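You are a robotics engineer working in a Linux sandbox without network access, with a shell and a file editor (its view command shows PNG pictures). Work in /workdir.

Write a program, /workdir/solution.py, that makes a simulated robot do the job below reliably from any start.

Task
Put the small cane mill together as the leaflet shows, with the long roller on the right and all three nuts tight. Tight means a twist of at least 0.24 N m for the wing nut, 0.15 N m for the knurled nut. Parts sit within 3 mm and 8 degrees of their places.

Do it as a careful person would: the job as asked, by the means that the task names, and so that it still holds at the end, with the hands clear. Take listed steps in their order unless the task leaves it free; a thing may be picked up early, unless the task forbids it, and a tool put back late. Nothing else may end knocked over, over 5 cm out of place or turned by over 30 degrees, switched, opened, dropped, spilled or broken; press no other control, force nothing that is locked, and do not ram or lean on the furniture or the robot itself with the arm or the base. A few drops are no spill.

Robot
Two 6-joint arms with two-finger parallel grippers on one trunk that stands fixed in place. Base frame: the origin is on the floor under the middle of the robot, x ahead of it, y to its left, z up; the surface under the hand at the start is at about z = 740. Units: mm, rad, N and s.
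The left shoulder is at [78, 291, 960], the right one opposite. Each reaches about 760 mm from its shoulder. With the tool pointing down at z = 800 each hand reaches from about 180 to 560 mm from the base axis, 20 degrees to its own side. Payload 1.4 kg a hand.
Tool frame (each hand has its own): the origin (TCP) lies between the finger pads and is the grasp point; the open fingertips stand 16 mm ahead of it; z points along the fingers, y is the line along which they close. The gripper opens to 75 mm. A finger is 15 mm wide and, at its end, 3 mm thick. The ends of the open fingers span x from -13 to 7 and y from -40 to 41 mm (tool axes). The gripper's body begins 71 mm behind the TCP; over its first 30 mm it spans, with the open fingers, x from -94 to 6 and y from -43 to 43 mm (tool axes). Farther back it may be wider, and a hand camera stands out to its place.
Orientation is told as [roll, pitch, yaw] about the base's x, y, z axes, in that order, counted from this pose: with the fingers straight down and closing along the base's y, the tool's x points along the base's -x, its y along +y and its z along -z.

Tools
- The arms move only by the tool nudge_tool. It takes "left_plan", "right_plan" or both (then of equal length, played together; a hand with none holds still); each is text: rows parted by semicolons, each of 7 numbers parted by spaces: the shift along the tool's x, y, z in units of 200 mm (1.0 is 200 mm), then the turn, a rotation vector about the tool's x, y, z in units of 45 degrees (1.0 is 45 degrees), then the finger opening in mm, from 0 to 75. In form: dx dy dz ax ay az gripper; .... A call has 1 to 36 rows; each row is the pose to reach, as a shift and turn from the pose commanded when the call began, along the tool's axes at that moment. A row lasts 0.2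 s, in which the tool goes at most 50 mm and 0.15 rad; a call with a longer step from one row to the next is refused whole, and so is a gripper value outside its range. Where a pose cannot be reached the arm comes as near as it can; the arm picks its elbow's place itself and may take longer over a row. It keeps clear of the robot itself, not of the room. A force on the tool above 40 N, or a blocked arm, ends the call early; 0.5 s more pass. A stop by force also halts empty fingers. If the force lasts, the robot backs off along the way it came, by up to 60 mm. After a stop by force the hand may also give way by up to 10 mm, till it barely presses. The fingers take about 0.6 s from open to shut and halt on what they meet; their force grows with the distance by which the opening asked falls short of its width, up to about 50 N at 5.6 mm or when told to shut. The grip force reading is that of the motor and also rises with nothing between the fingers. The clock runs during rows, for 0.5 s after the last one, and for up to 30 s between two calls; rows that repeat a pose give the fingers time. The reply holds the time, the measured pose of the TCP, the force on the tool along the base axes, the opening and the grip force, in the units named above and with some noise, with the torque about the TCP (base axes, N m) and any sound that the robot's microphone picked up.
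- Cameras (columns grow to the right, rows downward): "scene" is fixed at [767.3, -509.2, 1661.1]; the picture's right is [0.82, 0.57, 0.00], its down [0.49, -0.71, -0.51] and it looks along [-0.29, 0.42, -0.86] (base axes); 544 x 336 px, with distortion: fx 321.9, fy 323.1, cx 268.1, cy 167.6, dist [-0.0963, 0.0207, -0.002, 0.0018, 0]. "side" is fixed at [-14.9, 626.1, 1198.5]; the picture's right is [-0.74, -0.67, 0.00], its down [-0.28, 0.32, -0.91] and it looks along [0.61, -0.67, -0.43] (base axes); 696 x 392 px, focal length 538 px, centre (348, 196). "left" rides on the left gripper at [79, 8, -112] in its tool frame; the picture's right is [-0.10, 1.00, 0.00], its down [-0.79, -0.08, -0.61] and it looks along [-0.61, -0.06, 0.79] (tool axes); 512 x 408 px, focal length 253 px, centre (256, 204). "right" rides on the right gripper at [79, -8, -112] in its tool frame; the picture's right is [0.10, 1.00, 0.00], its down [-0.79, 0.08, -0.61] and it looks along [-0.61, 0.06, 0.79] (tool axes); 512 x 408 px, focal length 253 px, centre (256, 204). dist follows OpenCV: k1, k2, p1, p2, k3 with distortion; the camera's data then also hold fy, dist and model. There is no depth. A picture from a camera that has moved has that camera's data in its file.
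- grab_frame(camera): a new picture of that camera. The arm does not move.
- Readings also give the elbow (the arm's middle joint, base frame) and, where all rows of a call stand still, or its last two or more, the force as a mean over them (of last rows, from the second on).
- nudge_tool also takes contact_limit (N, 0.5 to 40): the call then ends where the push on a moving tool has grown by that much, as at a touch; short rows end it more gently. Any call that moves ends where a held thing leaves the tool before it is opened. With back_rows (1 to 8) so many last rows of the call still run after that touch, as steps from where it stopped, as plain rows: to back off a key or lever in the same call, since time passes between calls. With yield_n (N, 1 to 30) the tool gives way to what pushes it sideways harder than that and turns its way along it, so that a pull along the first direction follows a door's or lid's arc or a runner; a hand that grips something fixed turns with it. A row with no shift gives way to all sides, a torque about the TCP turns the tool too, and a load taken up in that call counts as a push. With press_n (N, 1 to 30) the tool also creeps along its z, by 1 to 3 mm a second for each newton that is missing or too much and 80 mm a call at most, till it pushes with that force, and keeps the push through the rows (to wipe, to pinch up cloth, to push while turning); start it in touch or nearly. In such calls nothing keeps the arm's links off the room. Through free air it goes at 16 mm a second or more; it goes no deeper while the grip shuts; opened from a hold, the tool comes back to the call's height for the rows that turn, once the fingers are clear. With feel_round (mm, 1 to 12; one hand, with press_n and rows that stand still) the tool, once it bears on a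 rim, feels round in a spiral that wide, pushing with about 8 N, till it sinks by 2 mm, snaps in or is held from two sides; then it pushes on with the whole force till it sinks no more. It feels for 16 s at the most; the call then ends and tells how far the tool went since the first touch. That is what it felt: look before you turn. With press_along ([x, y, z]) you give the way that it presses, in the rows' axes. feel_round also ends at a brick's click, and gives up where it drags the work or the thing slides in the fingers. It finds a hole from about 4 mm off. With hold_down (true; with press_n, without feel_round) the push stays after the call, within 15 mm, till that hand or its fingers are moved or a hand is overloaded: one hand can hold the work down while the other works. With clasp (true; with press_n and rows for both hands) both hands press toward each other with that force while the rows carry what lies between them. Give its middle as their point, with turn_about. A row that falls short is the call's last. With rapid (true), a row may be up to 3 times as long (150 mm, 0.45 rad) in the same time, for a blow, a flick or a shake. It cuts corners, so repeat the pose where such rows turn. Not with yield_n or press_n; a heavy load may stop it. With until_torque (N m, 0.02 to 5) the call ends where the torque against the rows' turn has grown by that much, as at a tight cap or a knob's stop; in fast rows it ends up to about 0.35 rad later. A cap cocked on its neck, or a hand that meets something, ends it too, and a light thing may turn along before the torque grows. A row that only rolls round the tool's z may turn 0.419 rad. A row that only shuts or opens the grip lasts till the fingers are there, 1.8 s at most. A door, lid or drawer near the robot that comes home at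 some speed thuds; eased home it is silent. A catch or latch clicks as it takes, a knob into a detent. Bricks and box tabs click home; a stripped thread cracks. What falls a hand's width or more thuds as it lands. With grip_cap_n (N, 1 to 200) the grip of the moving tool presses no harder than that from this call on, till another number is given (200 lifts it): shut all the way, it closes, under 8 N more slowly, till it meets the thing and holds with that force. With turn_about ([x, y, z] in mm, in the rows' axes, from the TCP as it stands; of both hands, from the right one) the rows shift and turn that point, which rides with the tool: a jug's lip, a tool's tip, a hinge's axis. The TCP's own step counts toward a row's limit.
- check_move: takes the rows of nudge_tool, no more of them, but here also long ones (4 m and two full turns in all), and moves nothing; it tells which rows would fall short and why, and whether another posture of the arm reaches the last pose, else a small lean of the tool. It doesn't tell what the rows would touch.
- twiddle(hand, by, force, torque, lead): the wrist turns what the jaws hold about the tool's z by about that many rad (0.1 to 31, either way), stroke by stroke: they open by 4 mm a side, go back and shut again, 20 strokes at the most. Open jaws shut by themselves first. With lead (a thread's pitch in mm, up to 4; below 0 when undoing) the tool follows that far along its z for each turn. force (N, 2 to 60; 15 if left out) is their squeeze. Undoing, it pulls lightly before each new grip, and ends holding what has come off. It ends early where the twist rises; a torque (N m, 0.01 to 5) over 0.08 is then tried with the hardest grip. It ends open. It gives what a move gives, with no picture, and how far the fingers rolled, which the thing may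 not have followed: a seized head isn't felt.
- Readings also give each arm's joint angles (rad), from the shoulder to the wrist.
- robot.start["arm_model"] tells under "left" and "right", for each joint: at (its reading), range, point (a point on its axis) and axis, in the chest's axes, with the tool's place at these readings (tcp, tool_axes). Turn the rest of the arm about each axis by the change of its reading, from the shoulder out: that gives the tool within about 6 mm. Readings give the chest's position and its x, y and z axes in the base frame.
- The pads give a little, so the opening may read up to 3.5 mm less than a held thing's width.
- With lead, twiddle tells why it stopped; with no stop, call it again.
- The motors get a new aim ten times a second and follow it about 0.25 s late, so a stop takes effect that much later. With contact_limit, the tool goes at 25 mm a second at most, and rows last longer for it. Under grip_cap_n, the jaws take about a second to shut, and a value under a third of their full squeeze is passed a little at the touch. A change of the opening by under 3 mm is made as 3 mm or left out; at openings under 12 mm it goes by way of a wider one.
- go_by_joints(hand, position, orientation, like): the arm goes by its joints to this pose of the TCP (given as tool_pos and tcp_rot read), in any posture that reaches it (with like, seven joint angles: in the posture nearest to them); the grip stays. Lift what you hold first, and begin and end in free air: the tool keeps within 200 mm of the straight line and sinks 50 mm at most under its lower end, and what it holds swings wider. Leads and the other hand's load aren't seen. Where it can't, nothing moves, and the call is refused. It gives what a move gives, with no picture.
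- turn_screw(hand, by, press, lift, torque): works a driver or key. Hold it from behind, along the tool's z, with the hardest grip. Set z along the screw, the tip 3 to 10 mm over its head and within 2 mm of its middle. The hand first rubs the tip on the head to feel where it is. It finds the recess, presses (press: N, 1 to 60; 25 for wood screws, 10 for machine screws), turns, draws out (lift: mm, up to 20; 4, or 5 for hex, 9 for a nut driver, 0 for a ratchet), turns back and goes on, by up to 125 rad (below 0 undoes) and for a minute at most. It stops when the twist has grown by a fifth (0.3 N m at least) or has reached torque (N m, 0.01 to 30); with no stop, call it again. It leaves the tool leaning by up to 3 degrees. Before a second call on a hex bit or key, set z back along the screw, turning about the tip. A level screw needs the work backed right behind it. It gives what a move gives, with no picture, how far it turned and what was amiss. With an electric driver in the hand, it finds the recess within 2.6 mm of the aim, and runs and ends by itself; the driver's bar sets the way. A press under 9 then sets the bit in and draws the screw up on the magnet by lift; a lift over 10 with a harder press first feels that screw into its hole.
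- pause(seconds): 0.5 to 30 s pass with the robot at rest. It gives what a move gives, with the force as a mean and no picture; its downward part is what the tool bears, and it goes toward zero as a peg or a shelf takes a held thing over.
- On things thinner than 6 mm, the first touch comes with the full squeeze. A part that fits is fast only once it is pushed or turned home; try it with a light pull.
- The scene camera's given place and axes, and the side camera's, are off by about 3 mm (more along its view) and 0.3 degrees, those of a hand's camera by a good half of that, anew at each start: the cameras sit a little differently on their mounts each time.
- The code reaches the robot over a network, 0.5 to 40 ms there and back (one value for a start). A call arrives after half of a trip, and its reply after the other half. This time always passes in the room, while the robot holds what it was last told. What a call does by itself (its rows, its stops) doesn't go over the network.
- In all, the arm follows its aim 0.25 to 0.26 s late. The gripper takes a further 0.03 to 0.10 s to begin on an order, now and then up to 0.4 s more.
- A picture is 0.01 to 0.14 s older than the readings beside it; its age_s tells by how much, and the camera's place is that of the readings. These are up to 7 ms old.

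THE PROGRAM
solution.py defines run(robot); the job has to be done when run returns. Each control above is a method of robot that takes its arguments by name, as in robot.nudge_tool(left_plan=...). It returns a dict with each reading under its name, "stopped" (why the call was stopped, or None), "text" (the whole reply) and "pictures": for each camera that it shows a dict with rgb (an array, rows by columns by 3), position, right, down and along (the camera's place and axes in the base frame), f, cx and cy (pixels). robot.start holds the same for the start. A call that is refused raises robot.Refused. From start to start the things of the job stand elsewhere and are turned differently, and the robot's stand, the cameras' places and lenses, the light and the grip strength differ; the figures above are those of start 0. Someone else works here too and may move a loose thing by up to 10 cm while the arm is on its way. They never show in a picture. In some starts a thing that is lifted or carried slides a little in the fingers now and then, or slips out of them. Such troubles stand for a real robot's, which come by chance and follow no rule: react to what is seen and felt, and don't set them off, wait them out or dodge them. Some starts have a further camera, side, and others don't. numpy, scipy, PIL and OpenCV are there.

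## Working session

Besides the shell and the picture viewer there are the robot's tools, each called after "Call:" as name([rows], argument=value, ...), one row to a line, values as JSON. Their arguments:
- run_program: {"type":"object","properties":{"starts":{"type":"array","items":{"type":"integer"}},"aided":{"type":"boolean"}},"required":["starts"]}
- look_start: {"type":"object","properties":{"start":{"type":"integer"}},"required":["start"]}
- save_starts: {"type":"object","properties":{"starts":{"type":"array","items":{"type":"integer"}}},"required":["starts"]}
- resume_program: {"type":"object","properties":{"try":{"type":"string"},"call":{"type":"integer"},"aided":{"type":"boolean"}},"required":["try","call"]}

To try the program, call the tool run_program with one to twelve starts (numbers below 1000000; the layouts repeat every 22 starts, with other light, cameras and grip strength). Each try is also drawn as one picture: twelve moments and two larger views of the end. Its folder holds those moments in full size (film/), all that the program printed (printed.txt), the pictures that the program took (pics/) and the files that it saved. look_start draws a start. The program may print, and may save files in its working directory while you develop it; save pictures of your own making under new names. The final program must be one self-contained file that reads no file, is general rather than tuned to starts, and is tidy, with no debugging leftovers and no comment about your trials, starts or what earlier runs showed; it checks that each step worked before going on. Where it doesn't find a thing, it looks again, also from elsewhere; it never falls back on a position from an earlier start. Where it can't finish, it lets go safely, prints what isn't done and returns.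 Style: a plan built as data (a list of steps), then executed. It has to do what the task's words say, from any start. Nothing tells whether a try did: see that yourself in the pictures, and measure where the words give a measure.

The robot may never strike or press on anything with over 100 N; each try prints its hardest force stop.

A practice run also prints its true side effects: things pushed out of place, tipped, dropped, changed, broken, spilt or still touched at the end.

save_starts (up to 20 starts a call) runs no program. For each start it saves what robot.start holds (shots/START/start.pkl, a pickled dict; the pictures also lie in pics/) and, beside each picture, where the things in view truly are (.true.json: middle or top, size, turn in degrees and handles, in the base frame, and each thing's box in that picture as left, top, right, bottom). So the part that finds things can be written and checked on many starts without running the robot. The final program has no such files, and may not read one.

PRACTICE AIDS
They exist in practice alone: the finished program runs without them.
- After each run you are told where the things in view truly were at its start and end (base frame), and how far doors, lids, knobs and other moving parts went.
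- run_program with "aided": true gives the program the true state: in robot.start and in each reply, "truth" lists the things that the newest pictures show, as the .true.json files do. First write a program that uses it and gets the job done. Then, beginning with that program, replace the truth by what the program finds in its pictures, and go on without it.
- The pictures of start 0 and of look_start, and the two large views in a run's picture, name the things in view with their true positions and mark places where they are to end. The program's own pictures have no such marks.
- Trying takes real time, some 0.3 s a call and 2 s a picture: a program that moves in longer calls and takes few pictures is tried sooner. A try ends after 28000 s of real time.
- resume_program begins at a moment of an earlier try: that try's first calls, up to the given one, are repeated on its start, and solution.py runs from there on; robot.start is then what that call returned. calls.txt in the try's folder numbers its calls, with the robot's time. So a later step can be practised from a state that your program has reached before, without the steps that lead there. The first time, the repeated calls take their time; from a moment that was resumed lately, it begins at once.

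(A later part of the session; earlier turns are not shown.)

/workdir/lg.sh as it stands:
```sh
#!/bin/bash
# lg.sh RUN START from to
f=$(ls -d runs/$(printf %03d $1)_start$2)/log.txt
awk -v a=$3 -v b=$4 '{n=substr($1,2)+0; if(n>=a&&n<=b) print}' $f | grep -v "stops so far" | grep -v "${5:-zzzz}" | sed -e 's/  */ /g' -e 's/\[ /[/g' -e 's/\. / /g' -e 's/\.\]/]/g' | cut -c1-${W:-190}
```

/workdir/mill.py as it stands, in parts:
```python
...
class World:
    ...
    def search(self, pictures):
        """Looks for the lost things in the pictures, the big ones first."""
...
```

Call:
run_program(starts=[10,12,13,14], aided=true)

```text
start 10: the program ran to its end; ended at 1980 s after 1006 calls; force stops 0; side effects: none; picture: runs/051_start10/film.png
truly, at the start (base frame, mm): brass bush middle [463.0, 134.0, 750.0], turned -80.0 degrees; short roller middle [673.0, 154.0, 799.0], turned -112.0 degrees; mill gear middle [642.0, -208.0, 749.0], turned -59.0 degrees; brass bush middle [523.0, 170.0, 750.0], turned -95.0 degrees; long roller middle [646.0, 87.0, 811.0], turned -112.0 degrees; mill gear middle [611.0, -348.0, 749.0], turned -59.0 degrees; bridge plate middle [382.0, 93.0, 757.0], turned -85.0 degrees; mill crank middle [527.0, -312.0, 770.0], turned -84.0 degrees; drain strainer middle [466.0, 204.0, 755.0], turned -64.0 degrees; wing nut middle [427.0, -128.0, 750.0], turned 12.0 degrees; wing nut middle [427.0, -261.0, 750.0], turned -19.0 degrees; knurled nut middle [445.0, -367.0, 747.0], turned -106.0 degrees; bridge rest middle [382.0, 93.0, 746.0], turned -85.0 degrees
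truly, at the end (base frame, mm): brass bush middle [535.0, -26.0, 791.0], turned -74.0 degrees; short roller middle [536.0, -27.0, 838.0], turned -101.0 degrees; mill gear middle [536.0, -27.0, 879.0], turned -4.0 degrees; brass bush middle [535.0, -74.0, 791.0], turned -130.0 degrees; long roller middle [535.0, -74.0, 851.0], turned -166.0 degrees; mill gear middle [535.0, -74.0, 879.0], turned -77.0 degrees; bridge plate middle [535.0, -50.0, 863.0], turned -90.0 degrees; mill crank middle [585.0, -60.0, 919.0], turned 16.0 degrees; drain strainer middle [476.0, -51.0, 795.0], turned -95.0 degrees; wing nut middle [535.0, 35.0, 879.0], turned 4.0 degrees; wing nut middle [535.0, -135.0, 879.0], turned 70.0 degrees; knurled nut middle [535.0, -74.0, 910.0], turned -164.0 degrees; bridge rest middle [382.0, 93.0, 746.0], turned -85.0 degrees
0 ok #22 27s; 1 ok #59 87s; 2 ok #103 154s; 3 ok #103 154s; 4 ok #147 221s; 5 ok #147 221s; 6 ok #188 290s; 7 ok #188 290s; 8 ok #237 370s; 9 ok #237 370s; 10 ok #296 456s; 11 ok #339 521s; 12 ok #460 856s; 13 ok #503 924s; 14 ok #648 1279s; 15 ok #687 1334s; 16 ok #727 1394s; 17 ok #790 1493s; 18 ok #834 1562s; 19 ok #850 1589s; 20 ok #980 1938s; 21 ok #986 1952s; 22 ok #1004 1975s; 23 ok #1006 1980s; 
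real 2736 s, waited 2614, cpu 123

start 12: the program ran to its end; ended at 2497 s after 1260 calls; force stops 0; side effects: none; picture: runs/051_start12/film.png
truly, at the start (base frame, mm): brass bush middle [549.0, 111.0, 750.0], turned -97.0 degrees; short roller middle [650.0, 208.0, 799.0], turned -83.0 degrees; mill gear middle [652.0, -118.0, 749.0], turned -119.0 degrees; brass bush middle [539.0, 195.0, 750.0], turned -123.0 degrees; long roller middle [660.0, 137.0, 811.0], turned -83.0 degrees; mill gear middle [672.0, -240.0, 749.0], turned -90.0 degrees; bridge plate middle [451.0, 89.0, 757.0], turned -109.0 degrees; mill crank middle [577.0, -299.0, 770.0], turned -117.0 degrees; drain strainer middle [567.0, 281.0, 755.0], turned -79.0 degrees; wing nut middle [413.0, -109.0, 750.0], turned 13.0 degrees; wing nut middle [431.0, -271.0, 750.0], turned 22.0 degrees; knurled nut middle [364.0, -273.0, 747.0], turned -113.0 degrees; bridge rest middle [451.0, 89.0, 746.0], turned -109.0 degrees; drilled block middle [655.0, 173.0, 751.0], turned -83.0 degrees
truly, at the end (base frame, mm): brass bush middle [535.0, -26.0, 791.0], turned -68.0 degrees; short roller middle [535.0, -26.0, 838.0], turned -100.0 degrees; mill gear middle [535.0, -75.0, 879.0], turned -167.0 degrees; brass bush middle [534.0, -74.0, 791.0], turned -157.0 degrees; long roller middle [534.0, -75.0, 850.0], turned -167.0 degrees; mill gear middle [535.0, -26.0, 879.0], turned -2.0 degrees; bridge plate middle [534.0, -51.0, 863.0], turned -90.0 degrees; mill crank middle [584.0, -60.0, 919.0], turned 16.0 degrees; drain strainer middle [475.0, -50.0, 795.0], turned -120.0 degrees; wing nut middle [535.0, 35.0, 879.0], turned -55.0 degrees; wing nut middle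 [535.0, -135.0, 879.0], turned -29.0 degrees; knurled nut middle [534.0, -75.0, 910.0], turned 134.0 degrees; bridge rest middle [450.0, 88.0, 746.0], turned -109.0 degrees
0 ok #22 27s; 1 ok #61 93s; 2 ok #102 158s; 3 ok #102 158s; 4 ok #143 227s; 5 ok #143 227s; 6 ok #179 285s; 7 ok #179 285s; 8 ok #219 353s; 9 ok #219 353s; 10 ok #281 454s;   the fingers do not get to the wing nut
11 ok #356 575s; 12 ok #538 993s; 13 ok #587 1072s; 14 ok #877 1736s; 15 ok #918 1799s; 16 ok #961 1869s;   no free way for the right arm
17 ok #1044 1996s; 18 ok #1087 2061s; 19 ok #1099 2083s; 20 ok #1234 2454s; 21 ok #1240 2468s; 22 ok #1258 2492s; 23 ok #1260 2497s; 
real 3335 s, waited 3198, cpu 140

start 13: the program ran to its end; ended at 2449 s after 1301 calls; force stops 0; side effects: none; picture: runs/051_start13/film.png
truly, at the start (base frame, mm): brass bush middle [446.0, 38.0, 750.0], turned -80.0 degrees; short roller middle [642.0, 185.0, 799.0], turned -89.0 degrees; mill gear middle [690.0, -216.0, 749.0], turned -97.0 degrees; brass bush middle [524.0, 130.0, 750.0], turned -59.0 degrees; long roller middle [644.0, 113.0, 811.0], turned -89.0 degrees; mill gear middle [611.0, -370.0, 749.0], turned -59.0 degrees; bridge plate middle [409.0, 192.0, 757.0], turned -92.0 degrees; mill crank middle [409.0, -159.0, 770.0], turned -72.0 degrees; drain strainer middle [478.0, 234.0, 755.0], turned -95.0 degrees; wing nut middle [531.0, -267.0, 750.0], turned -1.0 degrees; wing nut middle [342.0, -248.0, 750.0], turned 46.0 degrees; knurled nut middle [421.0, -385.0, 747.0], turned -71.0 degrees; bridge rest middle [409.0, 192.0, 746.0], turned -92.0 degrees; drilled block middle [643.0, 149.0, 751.0], turned -89.0 degrees
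truly, at the end (base frame, mm): brass bush middle [535.0, -27.0, 791.0], turned -31.0 degrees; short roller middle [535.0, -27.0, 838.0], turned -103.0 degrees; mill gear middle [534.0, -75.0, 879.0], turned -76.0 degrees; brass bush middle [535.0, -74.0, 791.0], turned -92.0 degrees; long roller middle [534.0, -74.0, 850.0], turned -166.0 degrees; mill gear middle [535.0, -27.0, 880.0], turned -5.0 degrees; bridge plate middle [535.0, -51.0, 863.0], turned -90.0 degrees; mill crank middle [584.0, -60.0, 919.0], turned 17.0 degrees; drain strainer middle [476.0, -51.0, 795.0], turned -127.0 degrees; wing nut middle [535.0, -135.0, 879.0], turned -12.0 degrees; wing nut middle [535.0, 35.0, 879.0], turned 10.0 degrees; knurled nut middle [534.0, -74.0, 910.0], turned -83.0 degrees; bridge rest middle [409.0, 191.0, 746.0], turned -92.0 degrees
0 ok #22 27s; 1 ok #66 98s; 2 ok #112 167s; 3 ok #112 167s; 4 ok #154 230s; 5 ok #154 230s; 6 ok #197 300s; 7 ok #197 300s; 8 ok #241 376s; 9 ok #241 376s; 10 ok #300 459s;   the fingers do not get to the wing nut
  the fingers do not get to the wing nut
11 ok #387 600s; 12 ok #513 932s; 13 ok #568 1014s;   the wing nut does not get tight
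14 ok #937 1728s; 15 ok #974 1783s; 16 ok #1025 1860s; 17 ok #1101 1968s; 18 ok #1141 2035s; 19 ok #1153 2057s; 20 ok #1270 2401s; 21 ok #1276 2415s; 22 ok #1299 2444s; 23 ok #1301 2449s; 
real 3241 s, waited 3109, cpu 136

start 14: the program ran to its end; ended at 9 s after 15 calls; force stops 0; side effects: none; picture: runs/051_start14/film.png
truly, at the start (base frame, mm): brass bush middle [482.0, 122.0, 750.0], turned -105.0 degrees; short roller middle [621.0, 215.0, 799.0], turned -81.0 degrees; mill gear middle [618.0, -230.0, 749.0], turned -93.0 degrees; brass bush middle [516.0, 188.0, 750.0], turned -69.0 degrees; long roller middle [632.0, 144.0, 811.0], turned -81.0 degrees; mill gear middle [636.0, -341.0, 749.0], turned -91.0 degrees; bridge plate middle [389.0, 147.0, 757.0], turned -61.0 degrees; mill crank middle [544.0, -273.0, 770.0], turned -82.0 degrees; drain strainer middle [535.0, 263.0, 755.0], turned -110.0 degrees; wing nut middle [367.0, -139.0, 750.0], turned 3.0 degrees; wing nut middle [348.0, -260.0, 750.0], turned 1.0 degrees; knurled nut middle [483.0, -371.0, 747.0], turned -60.0 degrees; bridge rest middle [389.0, 147.0, 746.0], turned -61.0 degrees; cane mill leaflet middle [801.0, -160.0, 873.0], turned -87.0 degrees; drilled block middle [627.0, 179.0, 751.0], turned -81.0 degrees
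truly, at the end (base frame, mm): brass bush middle [482.0, 122.0, 750.0], turned -105.0 degrees; short roller middle [621.0, 215.0, 799.0], turned -81.0 degrees; mill gear middle [618.0, -230.0, 749.0], turned -93.0 degrees; brass bush middle [516.0, 188.0, 750.0], turned -69.0 degrees; long roller middle [632.0, 144.0, 811.0], turned -81.0 degrees; mill gear middle [636.0, -341.0, 749.0], turned -91.0 degrees; bridge plate middle [389.0, 147.0, 757.0], turned -61.0 degrees; mill crank middle [544.0, -273.0, 770.0], turned -82.0 degrees; drain strainer middle [535.0, 263.0, 755.0], turned -110.0 degrees; wing nut middle [367.0, -139.0, 750.0], turned 3.0 degrees; wing nut middle [348.0, -260.0, 750.0], turned 1.0 degrees; knurled nut middle [483.0, -371.0, 747.0], turned -60.0 degrees; bridge rest middle [389.0, 147.0, 746.0], turned -61.0 degrees
  75.1 is not a number from 0 to 75
  75.1 is not a number from 0 to 75
  75.1 is not a number from 0 to 75
  75.1 is not a number from 0 to 75
  75.1 is not a number from 0 to 75
0 FAILED #15 9s

real 7 s, waited 6, cpu 2
```

```bash
cd /workdir && grep -n "TROUBLE" runs/051_start1[23]/log.txt | cut -c1-200; ./lg.sh 51 12 281 335 | head -90
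```

```text
runs/051_start12/log.txt:461:#302 490s TROUBLE the fingers do not get to the wing nut @ reach < grasp < take < fetch < fit_part
runs/051_start12/log.txt:1602:#997 1922s TROUBLE no free way for the right arm @ travel < reach < grasp < take < fetch < fit_part
runs/051_start13/log.txt:464:#321 495s TROUBLE the fingers do not get to the wing nut @ reach < grasp < take < fetch < fit_part
runs/051_start13/log.txt:498:#343 531s TROUBLE the fingers do not get to the wing nut @ reach < grasp < take < fetch < fit_part
runs/051_start13/log.txt:1350:#864 1614s TROUBLE the wing nut does not get tight @ tighten
#281 454s look l plate OK 0.66/260 mill 0.51 [0.6 0.1 118.3] lean 0.8 yaw 90 | err [1 -0.5 0.7] tilt 0 yaw -90.0
#281 454s ===== 11 put the left wing nut on
#282 454s key every row is in reach 
#283 460s travel l [300 380 1020] miss [3 1 1] cpu 0.2 sim 6
#284 460s key every row is in reach 
#285 466s travel r [419 -274 820] miss [-8 -0 -5] cpu 1.0 sim 6
#286 466s look r wing nut uns OK 0.59/162 mill 0.53 [-104.3 -221.5 -0.2] lean 0.2 yaw 22 | err [-2.5 0.3 0.1] tilt 0 yaw 22.0
#286 466s TAKE wing nut right cost 1.1 at [428 -271 740] head 21 tilt 40 goal [536 34 877]
#287 466s key every row is in reach 
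#288 469s travel r [420 -274 790] miss [-13 -4 -8] cpu 1.1 sim 3
#289 469s look r wing nut OK 0.61/154 mill 0.53 [-104.3 -221.4 -0.3] lean 0.4 yaw 22 | err [-2.5 0.3 -0 ] tilt 0 yaw 22.0
#290 471s glide r moved [-2.4 1.2 -17.2] F [-1 0.4 -0.2] open 37.7
#291 474s ease r miss [-10.3 -1.5 -0.3] [-1.2 1 -0 ] trail [5 -15 7 -17 -5 -12] w 0.0 q3 2.49
#292 474s look r wing nut OK 0.50/153 mill 0.51 [-104.3 -221.4 -0.4] lean 0.4 yaw 22 | err [-2.6 0.2 -0.1] tilt 0 yaw 22.0
#293 478s ease r miss [-7.7 -1.4 0 ] [-0.9 1 -0.1] trail [5 -11 3 -20 -9 -10] w 0.0 q3 2.48
#294 478s look r wing nut OK 0.49/154 mill 0.47 [-104.3 -221.4 -0.4] lean 0.5 yaw 22 | err [-2.5 0.2 -0.1] tilt 0 yaw 22.0
#295 481s ease r miss [-5.3 -1.5 -0.3] [-0.5 0.9 0 ] trail [5 -9 2 -20 -11 -9] w 0.0 q3 2.48
#296 481s look r wing nut OK 0.48/155 mill 0.48 [-104.4 -221.4 -0.5] lean 0.5 yaw 22 | err [-2.5 0.1 -0.1] tilt 0 yaw 22.0
#297 484s ease r miss [-5.5 -0.8 -0.5] [-0.3 0.6 -0 ] trail [5 -6 -2 -20 -12 -8] w 0.0 q3 2.48
#298 484s look r wing nut OK 0.47/156 mill 0.47 [-104.5 -221.5 -0.4] lean 0.5 yaw 22 | err [-2.6 0 -0.1] tilt 0 yaw 22.0
#299 487s ease r miss [-4.4 -0.8 -0.7] [-0.2 0.6 -0.1] trail [5 -4 -4 -20 -13 -8] w 0.0 q3 2.48
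#300 487s look r wing nut OK 0.46/157 mill 0.46 [-104.5 -221.5 -0.4] lean 0.6 yaw 22 | err [-2.6 -0.1 -0.1] tilt 0 yaw 22.0
#301 490s ease r miss [-4.8 -0.5 -0.6] [-0.4 0.6 -0 ] trail [5 -2 -7 -20 -14 -7] w 0.0 q3 2.48
#302 490s look r wing nut OK 0.49/155 mill 0.45 [-104.6 -221.5 -0.4] lean 0.6 yaw 22 | err [-2.7 -0.1 -0.1] tilt 0 yaw 22.0
#302 490s TROUBLE the fingers do not get to the wing nut @ reach < grasp < take < fetch < fit_part
#304 492s key every row is in reach 
#305 498s travel r [300 -380 1020] miss [1 1 -0] cpu 0.8 sim 6
#306 498s key every row is in reach 
#307 505s travel l [405 -110 821] miss [-1 3 -1] cpu 0.7 sim 7
#308 505s look l wing nut uns OK 0.60/181 mill 0.54 [-121.7 -58.3 -0.2] lean 0.2 yaw 13 | err [0 1.3 0.2] tilt 0 yaw 13.0
#308 505s TAKE wing nut left cost 1.1 at [413 -108 740] head 13 tilt 35 goal [536 34 877]
#309 505s key every row is in reach 
#310 508s travel l [405 -109 791] miss [-1 3 -4] cpu 1.2 sim 3
#311 508s look l wing nut OK 0.57/186 mill 0.54 [-121.7 -58.3 -0.3] lean 0.1 yaw 13 | err [0.1 1.3 0.1] tilt 0 yaw 13.0
#312 510s glide l moved [0.5 -2.5 -12.5] F [2 -3 -0.2] open 37.6
#313 513s ease l miss [1.3 -3.1 4.2] [-0.8 -0.4 0.1] trail [-4 -1 5 -5 -2 -2] w 0.0 q3 1.01
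#314 513s look l wing nut OK 0.49/163 mill 0.54 [-121.9 -58.3 -0.1] lean 0.2 yaw 13 | err [-0.1 1.3 0.3] tilt 0 yaw 13.0
#315 517s ease l miss [-1 0.4 -1.5] [0.1 0.2 0.1] trail [-4 -2 5 -7 -1 -4] w 0.0 q3 1.01
#316 517s look l wing nut OK 0.46/181 mill 0.43 [-121.9 -58.2 -0.2] lean 0.3 yaw 13 | err [-0.1 1.4 0.2] tilt 0 yaw 13.0
#317 520s ease l miss [-0.1 3.4 -0.8] [1.1 0.2 -0 ] trail [-4 -4 7 -11 -3 -3] w 0.0 q3 1.01
#318 520s look l wing nut OK 0.47/183 mill 0.41 [-121.8 -58.1 -0.3] lean 0.4 yaw 13 | err [0 1.4 0.2] tilt 0 yaw 13.0
#319 524s ease l miss [0.3 0.6 0.6] [0.1 0.2 0.1] trail [-3 -4 9 -13 -2 -3] w 0.0 q3 1.01
#320 524s look l wing nut OK 0.48/184 mill 0.48 [-121.8 -58.1 -0.4] lean 0.4 yaw 13 | err [0 1.4 0.1] tilt 0 yaw 13.0
#321 525s set_grip l 0.0 moved [-0.1 -0.2 0.1] F [2.2 -3.3 -0.5] open 14.5
#322 525s look l wing nut OK 0.46/153 mill 0.47 [-121.9 -58.1 -0.3] lean 0.4 yaw 13 | err [-0.1 0.4 0.2] tilt 0 yaw 13.0
#323 528s glide l moved [-0.1 0.2 30.2] F [4.9 -7.1 -1.2] open 14.5
#323 528s lift l 35.0 moved [-0.1 0.2 30.2] F [4.9 -7.1 -1.2] open 14.5
#324 528s look l wing nut uns OK 0.58/151 mill 0.60 [-122.1 -57.8 30.2] lean 0.5 yaw 13 | err [-0.3 0.7 0.7] tilt 0 yaw 13.0
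#325 528s key every row is in reach 
#326 535s travel l [531 38 927] miss [-3 2 -4] cpu 1.2 sim 7
#327 535s look l wing nut uns OK 0.47/133 mill 0.56 [-4.6 87 166.3] lean 0.9 yaw -30 | err [0.9 -1.1 0.9] tilt 1 yaw -29.0
#328 538s ease l miss [0.7 -1.3 1.6] [-0.2 -0.5 -0 ] trail [-4 -2 7 -9 -3 -3] w 0.1 q3 1.23
#329 538s key every row is in reach 
#331 544s look l wing nut OK 0.48/133 mill 0.52 [2 83.8 156.5] lean 0.8 yaw -30 | err [1.5 -1.2 1.1] tilt 1 yaw -30.0
#332 544s look r wing nut OK 0.50/57 mill 0.56 [2.2 83.8 156.5] lean 0.8 yaw -30 | err [1.7 -1.3 1.1] tilt 1 yaw -30.0
#333 547s ease l miss [0.1 0.3 -0.9] [-0.2 -0.1 -0.2] trail [-4 -1 4 -5 -2 -2] w 0.1 q3 1.26
#333 547s miss 0.27
#334 547s look l wing nut OK 0.45/133 mill 0.48 [-0 86.2 143.7] lean 0.1 yaw -30 | err [1.5 -0.9 1.3] tilt 0 yaw -30.0
#335 547s look r wing nut OK 0.39/58 mill 0.58 [-0.1 86.3 143.9] lean 0.0 yaw -30 | err [1.4 -0.7 1.5] tilt 0 yaw -30.0
#335 547s miss 1.35
```

```bash
cd /workdir && cat tr.py; ls runs/051_start12; ./lg.sh 51 13 300 345 | grep -v "^#[0-9]* [0-9]*s look" | head -60
```

```text
# tr.py RUN START from to : truth of the focus thing at each look
from dev import *
def looks2(run,s):
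    L={}
    with open(f'/workdir/runs/{int(run):03d}_start{s}/looks.pkl','rb') as f:
        while True:
            try: e=pickle.load(f); L[e['n']]=e
            except EOFError: return L
def near(e):
    k,T=e['focus'][0]; c=[x for x in e['truth'] or [] if NAMES.get(x['name'])==k]
    return min(c,key=lambda x:np.linalg.norm(true_pose(x)[1][:3,3]-T[:3,3])) if c else None
if __name__=='__main__':
    L=looks2(*sys.argv[1:3]); a,b=map(int,sys.argv[3:5])
    for n,e in L.items():
        if a<=n<=b and e['focus']:
            x=near(e); print(n,e['side'][0],e['focus'][0][0],x and (x['centre'],x['foot_top_z'],x['yaw'],x['tilt']))
calls.txt
film
film.png
log.txt
looks.pkl
pics
printed.txt
solution.py
state102.pkl
state1044.pkl
state1087.pkl
state1099.pkl
state1234.pkl
state1240.pkl
state1258.pkl
state1260.pkl
state143.pkl
state179.pkl
state219.pkl
state22.pkl
state281.pkl
state356.pkl
state538.pkl
state587.pkl
state61.pkl
state877.pkl
state918.pkl
state961.pkl
states.txt
#300 459s ===== 11 put the left wing nut on
#301 459s key every row is in reach 
#302 465s travel l [300 380 1020] miss [2 0 -1] cpu 0.3 sim 6
#303 465s key every row is in reach 
#304 471s travel r [332 -262 820] miss [-9 1 -3] cpu 1.0 sim 6
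#305 471s TAKE wing nut right cost 1.1 at [339 -255 740] head 46 tilt 40 goal [537 27 877]
#306 471s key every row is in reach 
#307 474s travel r [333 -262 790] miss [-8 -1 -3] cpu 1.1 sim 3
#309 476s glide r moved [-3.1 -0.7 -17.2] F [-1.8 2.4 -1.8] open 37.8
#310 479s ease r miss [-4.9 -2.8 -0 ] [-1 0.6 -0.1] trail [2 -7 -0 -18 -12 -6] w 0.0 q3 2.74
#312 482s ease r miss [-3.2 -1.9 0.5] [-0.6 0.4 0.2] trail [2 -4 -1 -20 -14 -3] w 0.0 q3 2.74
#314 485s ease r miss [-3 -1.1 -0.3] [-0.4 0.3 0.2] trail [2 -2 -3 -20 -15 -1] w 0.0 q3 2.74
#316 488s ease r miss [-2.8 -1 0.1] [-0.2 0.3 0.1] trail [3 0 -4 -20 -15 1] w 0.0 q3 2.74
#318 492s ease r miss [-3.3 -1.6 -0.4] [-0.2 0.5 -0.1] trail [4 2 -5 -20 -16 2] w 0.0 q3 2.74
#320 495s ease r miss [-2.5 -1.9 -0.2] [-0.4 0.6 -0.4] trail [5 3 -5 -20 -18 2] w 0.0 q3 2.73
#321 495s TROUBLE the fingers do not get to the wing nut @ reach < grasp < take < fetch < fit_part
#323 496s key every row is in reach 
#324 502s travel r [300 -380 1020] miss [3 0 1] cpu 0.8 sim 6
#325 502s key every row is in reach 
#326 507s travel r [334 -263 820] miss [-5 -4 -2] cpu 0.7 sim 5
#327 507s TAKE wing nut right cost 2.1 at [341 -257 740] head 44 tilt 40 goal [537 27 877]
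#328 507s key every row is in reach 
#329 510s travel r [335 -263 790] miss [-9 -3 -3] cpu 1.1 sim 3
#331 512s glide r moved [-0.9 -0.8 -15.7] F [-0.4 0.2 0.2] open 37.8
#332 515s ease r miss [-2.9 -2.9 -0.4] [-0.5 0.7 -0.4] trail [6 5 -5 -20 -19 3] w 0.0 q3 2.73
#334 518s ease r miss [-2.8 -0.2 -0.8] [-0.1 0.9 0 ] trail [6 5 -5 -20 -20 3] w 0.0 q3 2.73
#336 521s ease r miss [-3.2 -0.9 0.2] [-0.2 0.8 -0.2] trail [6 6 -5 -20 -20 3] w 0.0 q3 2.73
#338 524s ease r miss [-3.5 -1.1 -0.4] [-0.2 0.9 -0.2] trail [6 7 -5 -20 -20 3] w 0.0 q3 2.73
#340 528s ease r miss [-3.5 -1.7 -0.2] [-0.4 0.7 -0.3] trail [6 9 -6 -20 -20 4] w 0.0 q3 2.73
#342 531s ease r miss [-2.6 -2 -0.6] [-0.5 0.9 -0.5] trail [7 10 -5 -20 -20 3] w 0.0 q3 2.73
#343 531s TROUBLE the fingers do not get to the wing nut @ reach < grasp < take < fetch < fit_part
#345 532s key every row is in reach 
```

```bash
cd /workdir && python3 tr.py 51 12 288 302 | cut -c1-220
```

```text
289 r wing nut ([431.0, -271.0, 750.0], [740.0, 761.0], 22.0, 0)
292 r wing nut ([431.0, -271.0, 750.0], [740.0, 761.0], 22.0, 0)
294 r wing nut ([431.0, -271.0, 750.0], [740.0, 761.0], 22.0, 0)
296 r wing nut ([431.0, -271.0, 750.0], [740.0, 761.0], 22.0, 0)
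298 r wing nut ([431.0, -271.0, 750.0], [740.0, 761.0], 22.0, 0)
300 r wing nut ([431.0, -271.0, 750.0], [740.0, 761.0], 22.0, 0)
302 r wing nut ([431.0, -271.0, 750.0], [740.0, 761.0], 22.0, 0)
```

```bash
cd /workdir && for f in runs/051_start1[023]/log.txt runs/042_start*/log.txt; do python3 - $f <<'E'
import sys,re,numpy as np
T={'l':[],'r':[]}
for l in open(sys.argv[1]):
    m=re.search(r'ease (\w) miss \[(.*?)\] \[(.*?)\] trail \[(.*?)\] w (\S+) q3 (\S+)',l)
    if m: T[m[1]].append([*map(float,m[2].split()),*map(float,m[4].split()),float(m[6])])
for s,v in T.items():
    v=np.array(v); print(sys.argv[1][5:16],s,len(v),'med miss %.1f 90%% %.1f'%tuple(np.percentile(np.linalg.norm(v[:,:3],axis=1),[50,90])),'trail min',v[:,3:9].min(0),'max',v[:,3:9].max(0),'sat',(abs(v[:,3:9])>=20).sum(0))
E
done
```

```text
051_start10 l 54 med miss 1.5 90% 3.3 trail min [-11.  -4.  -5.  -5.  -9.  -4.] max [-2.  5.  4.  2. -1.  3.] sat [0 0 0 0 0 0]
051_start10 r 101 med miss 1.5 90% 3.5 trail min [ -4. -15.  -3. -20. -14.  -6.] max [ 4.  6. 17. -3. -2.  3.] sat [0 0 0 7 0 0]
051_start12 l 66 med miss 1.5 90% 3.4 trail min [ -4.  -5.  -6. -15.  -6.  -4.] max [-1.  5. 11. -2. -1.  2.] sat [0 0 0 0 0 0]
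051_start12 r 175 med miss 3.5 90% 5.9 trail min [ -6. -20.  -7. -20. -17. -20.] max [ 7.  4. 20. -3.  2. -0.] sat [ 0 83 14 24  0  1]
051_start13 l 48 med miss 1.1 90% 2.4 trail min [-5. -4. -5. -8. -3. -6.] max [-1.  3.  7.  1.  3. -1.] sat [0 0 0 0 0 0]
051_start13 r 142 med miss 1.5 90% 4.5 trail min [ -4. -19.  -6. -20. -20. -13.] max [10. 12. 12. -4. -4.  8.] sat [ 0  0  0 31 13  0]
042_start11 l 62 med miss 1.8 90% 4.2 trail min [ -4.  -6.  -5. -17.  -6.  -7.] max [-0.  3. 11. -1.  1.  0.] sat [0 0 0 0 0 0]
042_start11 r 88 med miss 1.4 90% 3.6 trail min [ -7. -18.  -7. -19.  -7.  -5.] max [-1.  5. 15. -2.  4.  1.] sat [0 0 0 0 0 0]
042_start19 l 61 med miss 1.2 90% 2.4 trail min [ -6.  -5.  -9. -11.  -4.  -6.] max [-1.  6. 11.  6.  2. -0.] sat [0 0 0 0 0 0]
042_start19 r 86 med miss 1.4 90% 3.6 trail min [ -5. -15.  -1. -17.  -9.  -6.] max [ 1.  3. 12. -2. -1. -1.] sat [0 0 0 0 0 0]
042_start8/ l 20 med miss 1.2 90% 2.0 trail min [ -2.  -3.  -1. -10.  -7.  -7.] max [-0.  2.  8. -2. -3. -1.] sat [0 0 0 0 0 0]
042_start8/ r 3 med miss 0.7 90% 1.4 trail min [ -1.  -1.   1. -10.  -1.   1.] max [-0. -1.  4. -4.  0.  2.] sat [0 0 0 0 0 0]
042_start9/ l 71 med miss 1.3 90% 2.4 trail min [ -6.  -4. -16. -15.  -9.  -1.] max [-2. 10. 10.  6.  0.  3.] sat [0 0 0 0 0 0]
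042_start9/ r 80 med miss 1.8 90% 4.3 trail min [ -4. -16.  -3. -20.  -8.  -7.] max [ 4.  2. 20. -4. -0.  1.] sat [ 0  0 11  8  0  0]
```

```bash
cd /workdir && ./lg.sh 51 13 568 937 | grep -v "key every" | grep "drag\|TROUBLE\|look\|STOP" | cut -c1-150 | awk 'NR<70' 
```

```text
#568 1014s look l wing nut OK 0.53/133 mill 0.76 [-0.8 -85.6 136.8] lean 0.2 yaw 15 | err [-1.2 -9.4 1.2] tilt 0 yaw 15.0
#573 1026s look r wing nut uns OK 0.53/205 mill 0.59 [-0.6 -85.8 136.5] lean 0.2 yaw 16 | err [-1 -9.6 1 ] tilt 0 yaw 15.0
#576 1031s look r wing nut uns OK 0.49/212 mill 0.54 [-0.5 -85.9 136.5] lean 0.4 yaw 18 | err [-0.9 -9.7 1 ] tilt 0 yaw 15.0
#578 1034s look r wing nut uns OK 0.51/211 mill 0.57 [-0.4 -86 136.5] lean 0.5 yaw 17 | err [-0.9 -9.8 1 ] tilt 0 yaw 15.0
#580 1041s drag r moved [-17.6 19.5 -4.2] turn -117 F [-13.4 -5.4 2.2] M [0.3 -0.08 0.14] open 2.6
#585 1058s drag r moved [-3 9.1 -0.5] turn -120 F [-11.2 -7.5 1.7] M [0.17 0.04 0.12] open 15.7
#590 1074s drag r moved [-2.3 7.5 -1.5] turn -119 F [-10.1 -6.2 2.5] M [0.06 0.15 0.15] open 34.9
#595 1089s drag r moved [-2.6 8.5 -0.5] turn -119 F [-11 -6.6 1.4] M [0.04 0.07 0.15] open 16.2
#600 1105s drag r moved [-2.5 8.8 -1.1] turn -119 F [-10.3 -6.9 1.9] M [0.07 0.07 0.15] open 16.3
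#604 1115s look r wing nut uns OK 0.43/206 mill 0.57 [-0.4 -85.9 134.6] lean 0.4 yaw 165 | err [-0.9 -9.7 1 ] tilt 0 yaw 164.0
#606 1122s drag r moved [-3 9 -1.5] turn -119 F [-11.6 -7.5 2.2] M [0.15 0.11 0.17] open 34.9
#611 1138s drag r moved [-3.2 9.5 -1.4] turn -119 F [-11.4 -7.2 1.3] M [0.06 0.03 0.19] open 15.8
#616 1154s drag r moved [-2.2 7.9 -0.8] turn -119 F [-11.5 -7.4 2.5] M [0.15 0.08 0.17] open 15.8
#621 1169s drag r moved [-2.6 8.2 -1.7] turn -120 F [-11.5 -7.1 2.1] M [0.15 0.1 0.13] open 34.9
#626 1185s drag r moved [-3.2 10.4 -0.9] turn -119 F [-10 -7.7 1.4] M [0.04 0.01 0.16] open 15.8
#630 1194s look r wing nut uns OK 0.47/192 mill 0.58 [-0.4 -85.9 132.5] lean 0.2 yaw -63 | err [-0.8 -9.7 0.9] tilt 0 yaw -63.0
#632 1202s drag r moved [-3 9.9 -0.8] turn -119 F [-10.7 -5.8 2 ] M [0.16 0.04 0.2 ] open 15.5
#637 1219s drag r moved [-2.9 8.4 -1.3] turn -120 F [-11.4 -8 2 ] M [0.21 -0.01 0.19] open 34.7
#642 1234s drag r moved [-2.3 8 -0.8] turn -119 F [-10.4 -6.2 2.7] M [0.01 0.1 0.14] open 15.4
#647 1251s drag r moved [-3 10.5 -0.8] turn -119 F [-10.3 -7.4 2 ] M [0.12 0.1 0.14] open 15.7
#652 1267s drag r moved [-2.5 8.4 -1.2] turn -120 F [-12.2 -8.7 2.5] M [0.31 -0.17 0.17] open 34.7
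#656 1277s look r wing nut uns OK 0.48/191 mill 0.58 [-0.4 -86 130.3] lean 0.0 yaw 41 | err [-0.8 -9.8 0.8] tilt 0 yaw 40.0
#658 1284s drag r moved [-2.6 8.1 -0.5] turn -119 F [-10.9 -7.1 1.8] M [0.01 0.12 0.18] open 15.4
#663 1300s drag r moved [-2.9 9.1 -0.8] turn -119 F [-10.2 -8.1 2.5] M [0.21 0.02 0.17] open 15.4
#668 1318s drag r moved [-3.1 10.3 -0.6] turn -120 F [-11.7 -7.9 3 ] M [0.38 -0.05 0.16] open 34.9
#673 1335s STOPPED stopped in row 16 (right hand): the torque grew by the amount asked; the commanded pose is now the measured one
#674 1336s drag r moved [-9.1 7.1 -0.1] turn -95 F [-1.3 -1.3 0.5] M [-0.03 -0.07 0.24] open 14.4
#675 1337s drag r moved [-0.6 3.5 0.4] turn -4 F [-9.8 -8 0.9] M [0.21 -0.04 0.61] open 14.6
#676 1338s drag r moved [0.1 0.9 0.4] turn -6 F [-8.5 -7.8 0.5] M [0.4 0.1 0.85] open 14.6
#686 1364s drag r moved [0 2.4 -0.1] turn -4 F [12.8 0.4 2.7] M [0.07 0.08 0.52] open 34.7
#687 1365s drag r moved [-0.1 0.4 -0 ] turn -8 F [10.5 0 3 ] M [0 0 0.25] open 34.2
#688 1366s drag r moved [1.6 2.2 0.4] turn -8 F [12 3.5 2.5] M [0.01 -0.1 -0.08] open 33.0
#689 1367s STOPPED stopped in row 2 (right hand): the held thing left the tool; the commanded pose is now the measured one
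#690 1368s drag r moved [13.7 -2 5.4] turn -9 F [0.7 0 -0.1] M [0.01 0.2 -0.09] open 6.6
#694 1375s look r wing nut uns OK 0.44/154 mill 0.55 [-0.5 -86 129.1] lean 0.1 yaw -5 | err [-0.9 -9.8 1.6] tilt 0 yaw -6.0
#696 1378s STOPPED stopped in row 3 (right hand): the torque grew by the amount asked; the commanded pose is now the measured one
#697 1378s drag r moved [0.1 0.7 -0.1] turn -5 F [0.5 0.5 -0.2] M [-0.03 0.3 -0.04] open 34.6
#698 1379s drag r moved [0 2.8 0.2] turn -5 F [11.6 0.6 2.2] M [0.07 0.11 0.25] open 34.2
#699 1380s drag r moved [1.3 1.9 0.4] turn -8 F [12.4 3.1 2.5] M [0.05 -0.02 -0.12] open 32.6
#700 1381s drag r moved [5.7 -0.4 1.3] turn -8 F [13.9 2 1.7] M [0.21 0.51 -0.05] open 20.8
#701 1382s STOPPED stopped in row 1 (right hand): the held thing left the tool; the commanded pose is now the measured one
#702 1383s drag r moved [5.4 -0.7 2.6] turn -7 F [0.8 0.5 -0.5] M [0.17 0.38 -0.13] open 7.0
#707 1393s drag r moved [-0.7 1.1 0.2] turn -7 F [13.2 1.3 2.8] M [0.08 0.13 -0.08] open 33.0
#708 1395s STOPPED stopped in row 2 (right hand): the held thing left the tool; the commanded pose is now the measured one
#709 1395s drag r moved [-3.1 -4.8 -2.4] turn -7 F [-0.6 -0.3 0.8] M [0 -0.08 0.03] open 14.1
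#710 1396s drag r moved [-1 1.3 0.4] turn -6 F [11.3 0 2.9] M [0.04 0.08 0.16] open 14.1
#711 1397s drag r moved [-0.8 0.5 -0.3] turn -7 F [11.4 1.1 2.5] M [0.03 0.16 0.16] open 14.1
#712 1398s drag r moved [-0.8 0.9 0.2] turn -7 F [11.3 1.7 2.8] M [0.02 0.21 0.19] open 14.1
#713 1399s drag r moved [-0.7 0.9 -0.2] turn -7 F [10.6 0.6 1.9] M [0.04 0.16 0.21] open 14.1
#714 1400s drag r moved [-0.7 0.9 0.1] turn -7 F [11 1.9 2.4] M [-0.05 0.14 0.17] open 14.1
#715 1401s drag r moved [-0.4 0.9 -0.1] turn -6 F [11.2 0.5 3.4] M [-0.04 0.15 0.21] open 14.1
#716 1402s drag r moved [-1.2 1.5 -0.1] turn -7 F [-8.3 -5 1.5] M [0.01 -0.15 0.36] open 13.9
#717 1403s drag r moved [-0.6 0.7 -0.3] turn -6 F [-9.9 -5.6 1.4] M [0.02 -0.11 0.37] open 13.8
#718 1404s drag r moved [-0.3 1.2 0.2] turn -6 F [-9.2 -5.7 1.7] M [-0.04 -0.12 0.44] open 13.8
#719 1405s drag r moved [-0.6 1.2 0.3] turn -6 F [-10.5 -6 1.1] M [-0.08 -0.07 0.5 ] open 13.9
#720 1406s drag r moved [-0.6 1.9 -0.1] turn -7 F [-11 -6.6 1.3] M [0.03 -0.1 0.47] open 14.1
#721 1407s drag r moved [0.4 1.2 0.2] turn -7 F [-11.4 -6.5 1.3] M [0.17 -0.13 0.59] open 14.1
#722 1408s drag r moved [0.6 1.4 0 ] turn -6 F [-10.7 -7.8 1.8] M [0.29 0.03 0.78] open 14.2
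#723 1409s drag r moved [0.3 1.1 -0.2] turn -6 F [-10.6 -7.9 1.6] M [0.34 -0.05 0.89] open 14.2
#728 1420s drag r moved [-0 1.6 -0 ] turn -4 F [13.3 0.6 2.9] M [0 0.11 0.69] open 34.7
#729 1421s drag r moved [0.2 1.1 -0.6] turn -8 F [11.6 0.5 2.6] M [0.02 0.07 0.38] open 34.6
#730 1422s drag r moved [0.7 1.5 0.2] turn -8 F [12.5 2.1 2.6] M [0.01 0.04 0.12] open 33.4
#731 1423s STOPPED stopped in row 2 (right hand): the held thing left the tool; the commanded pose is now the measured one
#732 1424s drag r moved [16.2 0.1 6.4] turn -10 F [2 0.4 0.6] M [-0.02 0.16 -0.1 ] open 5.8
#733 1425s STOPPED stopped in row 3 (right hand): the held thing left the tool; the commanded pose is now the measured one
#739 1434s STOPPED stopped in row 3 (right hand): the torque grew by the amount asked; the commanded pose is now the measured one
#740 1435s drag r moved [-0 0.6 0 ] turn -3 F [1.3 0.6 0.3] M [-0.02 0.28 0.01] open 34.7
#741 1436s drag r moved [0 2.7 -0.6] turn -4 F [12.5 1.1 3.7] M [0.04 0.1 0.44] open 34.7
#742 1436s drag r moved [0.3 0.8 -0.1] turn -8 F [12 1.3 3.3] M [0.01 0.08 0.27] open 34.1
```

```bash
cd /workdir && ./lg.sh 51 13 650 937 | grep "look\|TROUBLE\|M \[.* 0\.[89][0-9]* *\]\|M \[.* 1\.[0-9]* *\]" | cut -c1-150; echo;  ./lg.sh 51 12 700 877 | grep "look\|TROUBLE\|M \[.* 0\.[89][0-9]* *\]\|M \[.* 1\.[0-9]* *\]" | cut -c1-150; echo; grep -n -B3 -A12 "\-0\.79" runs/042_start11/log.txt | grep -v "key " | cut -c1-150 | head -40
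```

```text
#656 1277s look r wing nut uns OK 0.48/191 mill 0.58 [-0.4 -86 130.3] lean 0.0 yaw 41 | err [-0.8 -9.8 0.8] tilt 0 yaw 40.0
#676 1338s drag r moved [0.1 0.9 0.4] turn -6 F [-8.5 -7.8 0.5] M [0.4 0.1 0.85] open 14.6
#694 1375s look r wing nut uns OK 0.44/154 mill 0.55 [-0.5 -86 129.1] lean 0.1 yaw -5 | err [-0.9 -9.8 1.6] tilt 0 yaw -6.0
#723 1409s drag r moved [0.3 1.1 -0.2] turn -6 F [-10.6 -7.9 1.6] M [0.34 -0.05 0.89] open 14.2
#766 1470s look r wing nut uns OK 0.52/154 mill 0.57 [-0.4 -86 129 ] lean 0.2 yaw 3 | err [-0.8 -9.8 1.4] tilt 0 yaw 2.0
#783 1495s drag r moved [0.6 0.8 -0 ] turn -7 F [-10.3 -9.8 -0.4] M [0.62 -0.07 0.9 ] open 14.6
#823 1551s drag r moved [0.6 0.9 0.1] turn -6 F [-10.8 -8.4 1 ] M [0.35 0.02 0.85] open 14.4
#827 1560s look r wing nut uns OK 0.50/156 mill 0.57 [-0.4 -86 128.9] lean 0.2 yaw -10 | err [-0.8 -9.8 1.4] tilt 0 yaw -9.0
#862 1608s drag r moved [0.4 1.1 -0.2] turn -6 F [-10.2 -8.8 0.5] M [0.33 0.01 0.9 ] open 14.2
#864 1614s TROUBLE the wing nut does not get tight @ tighten
#870 1626s look r wing nut uns OK 0.51/151 mill 0.59 [-0.4 -85.9 128.9] lean 0.2 yaw 170 | err [-0.8 -9.7 1.4] tilt 0 yaw -10.0
#873 1632s look r wing nut uns OK 0.54/178 mill 0.58 [-0.4 -85.9 128.9] lean 0.2 yaw 170 | err [-0.7 -9.7 1.3] tilt 0 yaw -10.0
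#900 1662s drag r moved [0.2 0.9 0.2] turn -7 F [-10.9 -8.7 0.8] M [0.43 0 0.86] open 14.4
#926 1711s look r wing nut uns OK 0.55/143 mill 0.56 [-0.3 -85.9 129.2] lean 0.3 yaw -121 | err [-0.7 -9.7 0.6] tilt 0 yaw 59.0
#932 1722s drag r moved [0.7 0.7 0 ] turn -7 F [-10.6 -9.5 -0.2] M [0.49 -0.02 0.94] open 14.2
#936 1725s look r wing nut uns OK 0.47/138 mill 0.58 [-0.3 -85.9 129.1] lean 0.3 yaw 167 | err [-0.7 -9.8 1.5] tilt 0 yaw -13.0

#722 1464s look r wing nut uns OK 0.54/179 mill 0.62 [-0.2 -85.7 129.9] lean 0.3 yaw 43 | err [-0.6 -2 0.4] tilt 0 yaw 42.0
#724 1467s look r wing nut uns OK 0.50/189 mill 0.59 [-0.2 -85.7 130 ] lean 0.3 yaw 42 | err [-0.7 -2 0.5] tilt 0 yaw 42.0
#726 1470s look r wing nut uns OK 0.56/178 mill 0.57 [-0.2 -85.7 130 ] lean 0.5 yaw 43 | err [-0.6 -2.1 0.5] tilt 0 yaw 42.0
#728 1474s look r wing nut uns OK 0.52/180 mill 0.57 [-0.2 -85.8 129.9] lean 0.5 yaw 42 | err [-0.6 -2.1 0.5] tilt 0 yaw 42.0
#804 1612s drag r moved [0.5 1.3 0.2] turn -6 F [-11.6 -8.3 0.3] M [0.28 0.03 0.92] open 13.6
#808 1621s look r wing nut uns OK 0.48/161 mill 0.59 [-0.1 -85.7 128.7] lean 0.6 yaw 168 | err [-0.5 -2 1.2] tilt 0 yaw -11.0
#859 1700s look r wing nut uns OK 0.49/152 mill 0.57 [-0 -85.7 128.7] lean 0.5 yaw -136 | err [-0.4 -2.1 0.2] tilt 0 yaw 44.0
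#867 1720s drag r moved [-0 2 -0] turn -2 F [13.6 -1 3.6] M [0.06 0.1 1.06] open 34.2
#872 1729s drag r moved [-0 0.6 -0.1] turn -3 F [8.9 -1.4 3.2] M [0.03 0.05 0.89] open 34.2
#876 1732s look r wing nut uns OK 0.57/156 mill 0.57 [0 -85.7 128.7] lean 0.6 yaw 150 | err [-0.4 -2.1 1.2] tilt 0 yaw -29.0

543-#356 588s drag l moved [-1.1  0.2  0.1] turn -8 F [ 8.2 -7.1  2.1] M [-0.81 -0.43 -0.26] open 18.9
545:#357 589s drag l moved [-1.9  1.6 -0.1] turn -10 F [ 8.7 -4.6  3.2] M [-0.72 -0.06 -0.79] open 15.8
547-#358 590s drag l moved [-0.4  2.3 -0.3] turn -7 F [ 6.  -4.   1.3] M [-0.41  0.07 -0.39] open 13.6
549-#359 590s drag l moved [-0.6  1.4  0.3] turn -5 F [ 8.4 -7.2  3.7] M [-0.09  0.12  0.15] open 12.1
551-#360 591s drag l moved [ 0.3  1.7 -0. ] turn -6 F [ 8.5 -6.8  3.9] M [-0.14  0.08  0.17] open 12.1
553-#361 592s drag l moved [ 0.8  2.3 -0.1] turn -7 F [ 7.7 -6.5  3.1] M [-0.04  0.13  0.12] open 12.1
555-#362 593s drag l moved [1.1 1.7 0.1] turn -7 F [ 3.4 -3.3  5.1] M [-0.14 -0.14  0.18] open 12.1
557-#363 594s drag l moved [0.6 2.2 0. ] turn -7 F [-12.4   5.    2.9] M [-0.13 -0.09  0.14] open 11.8
```

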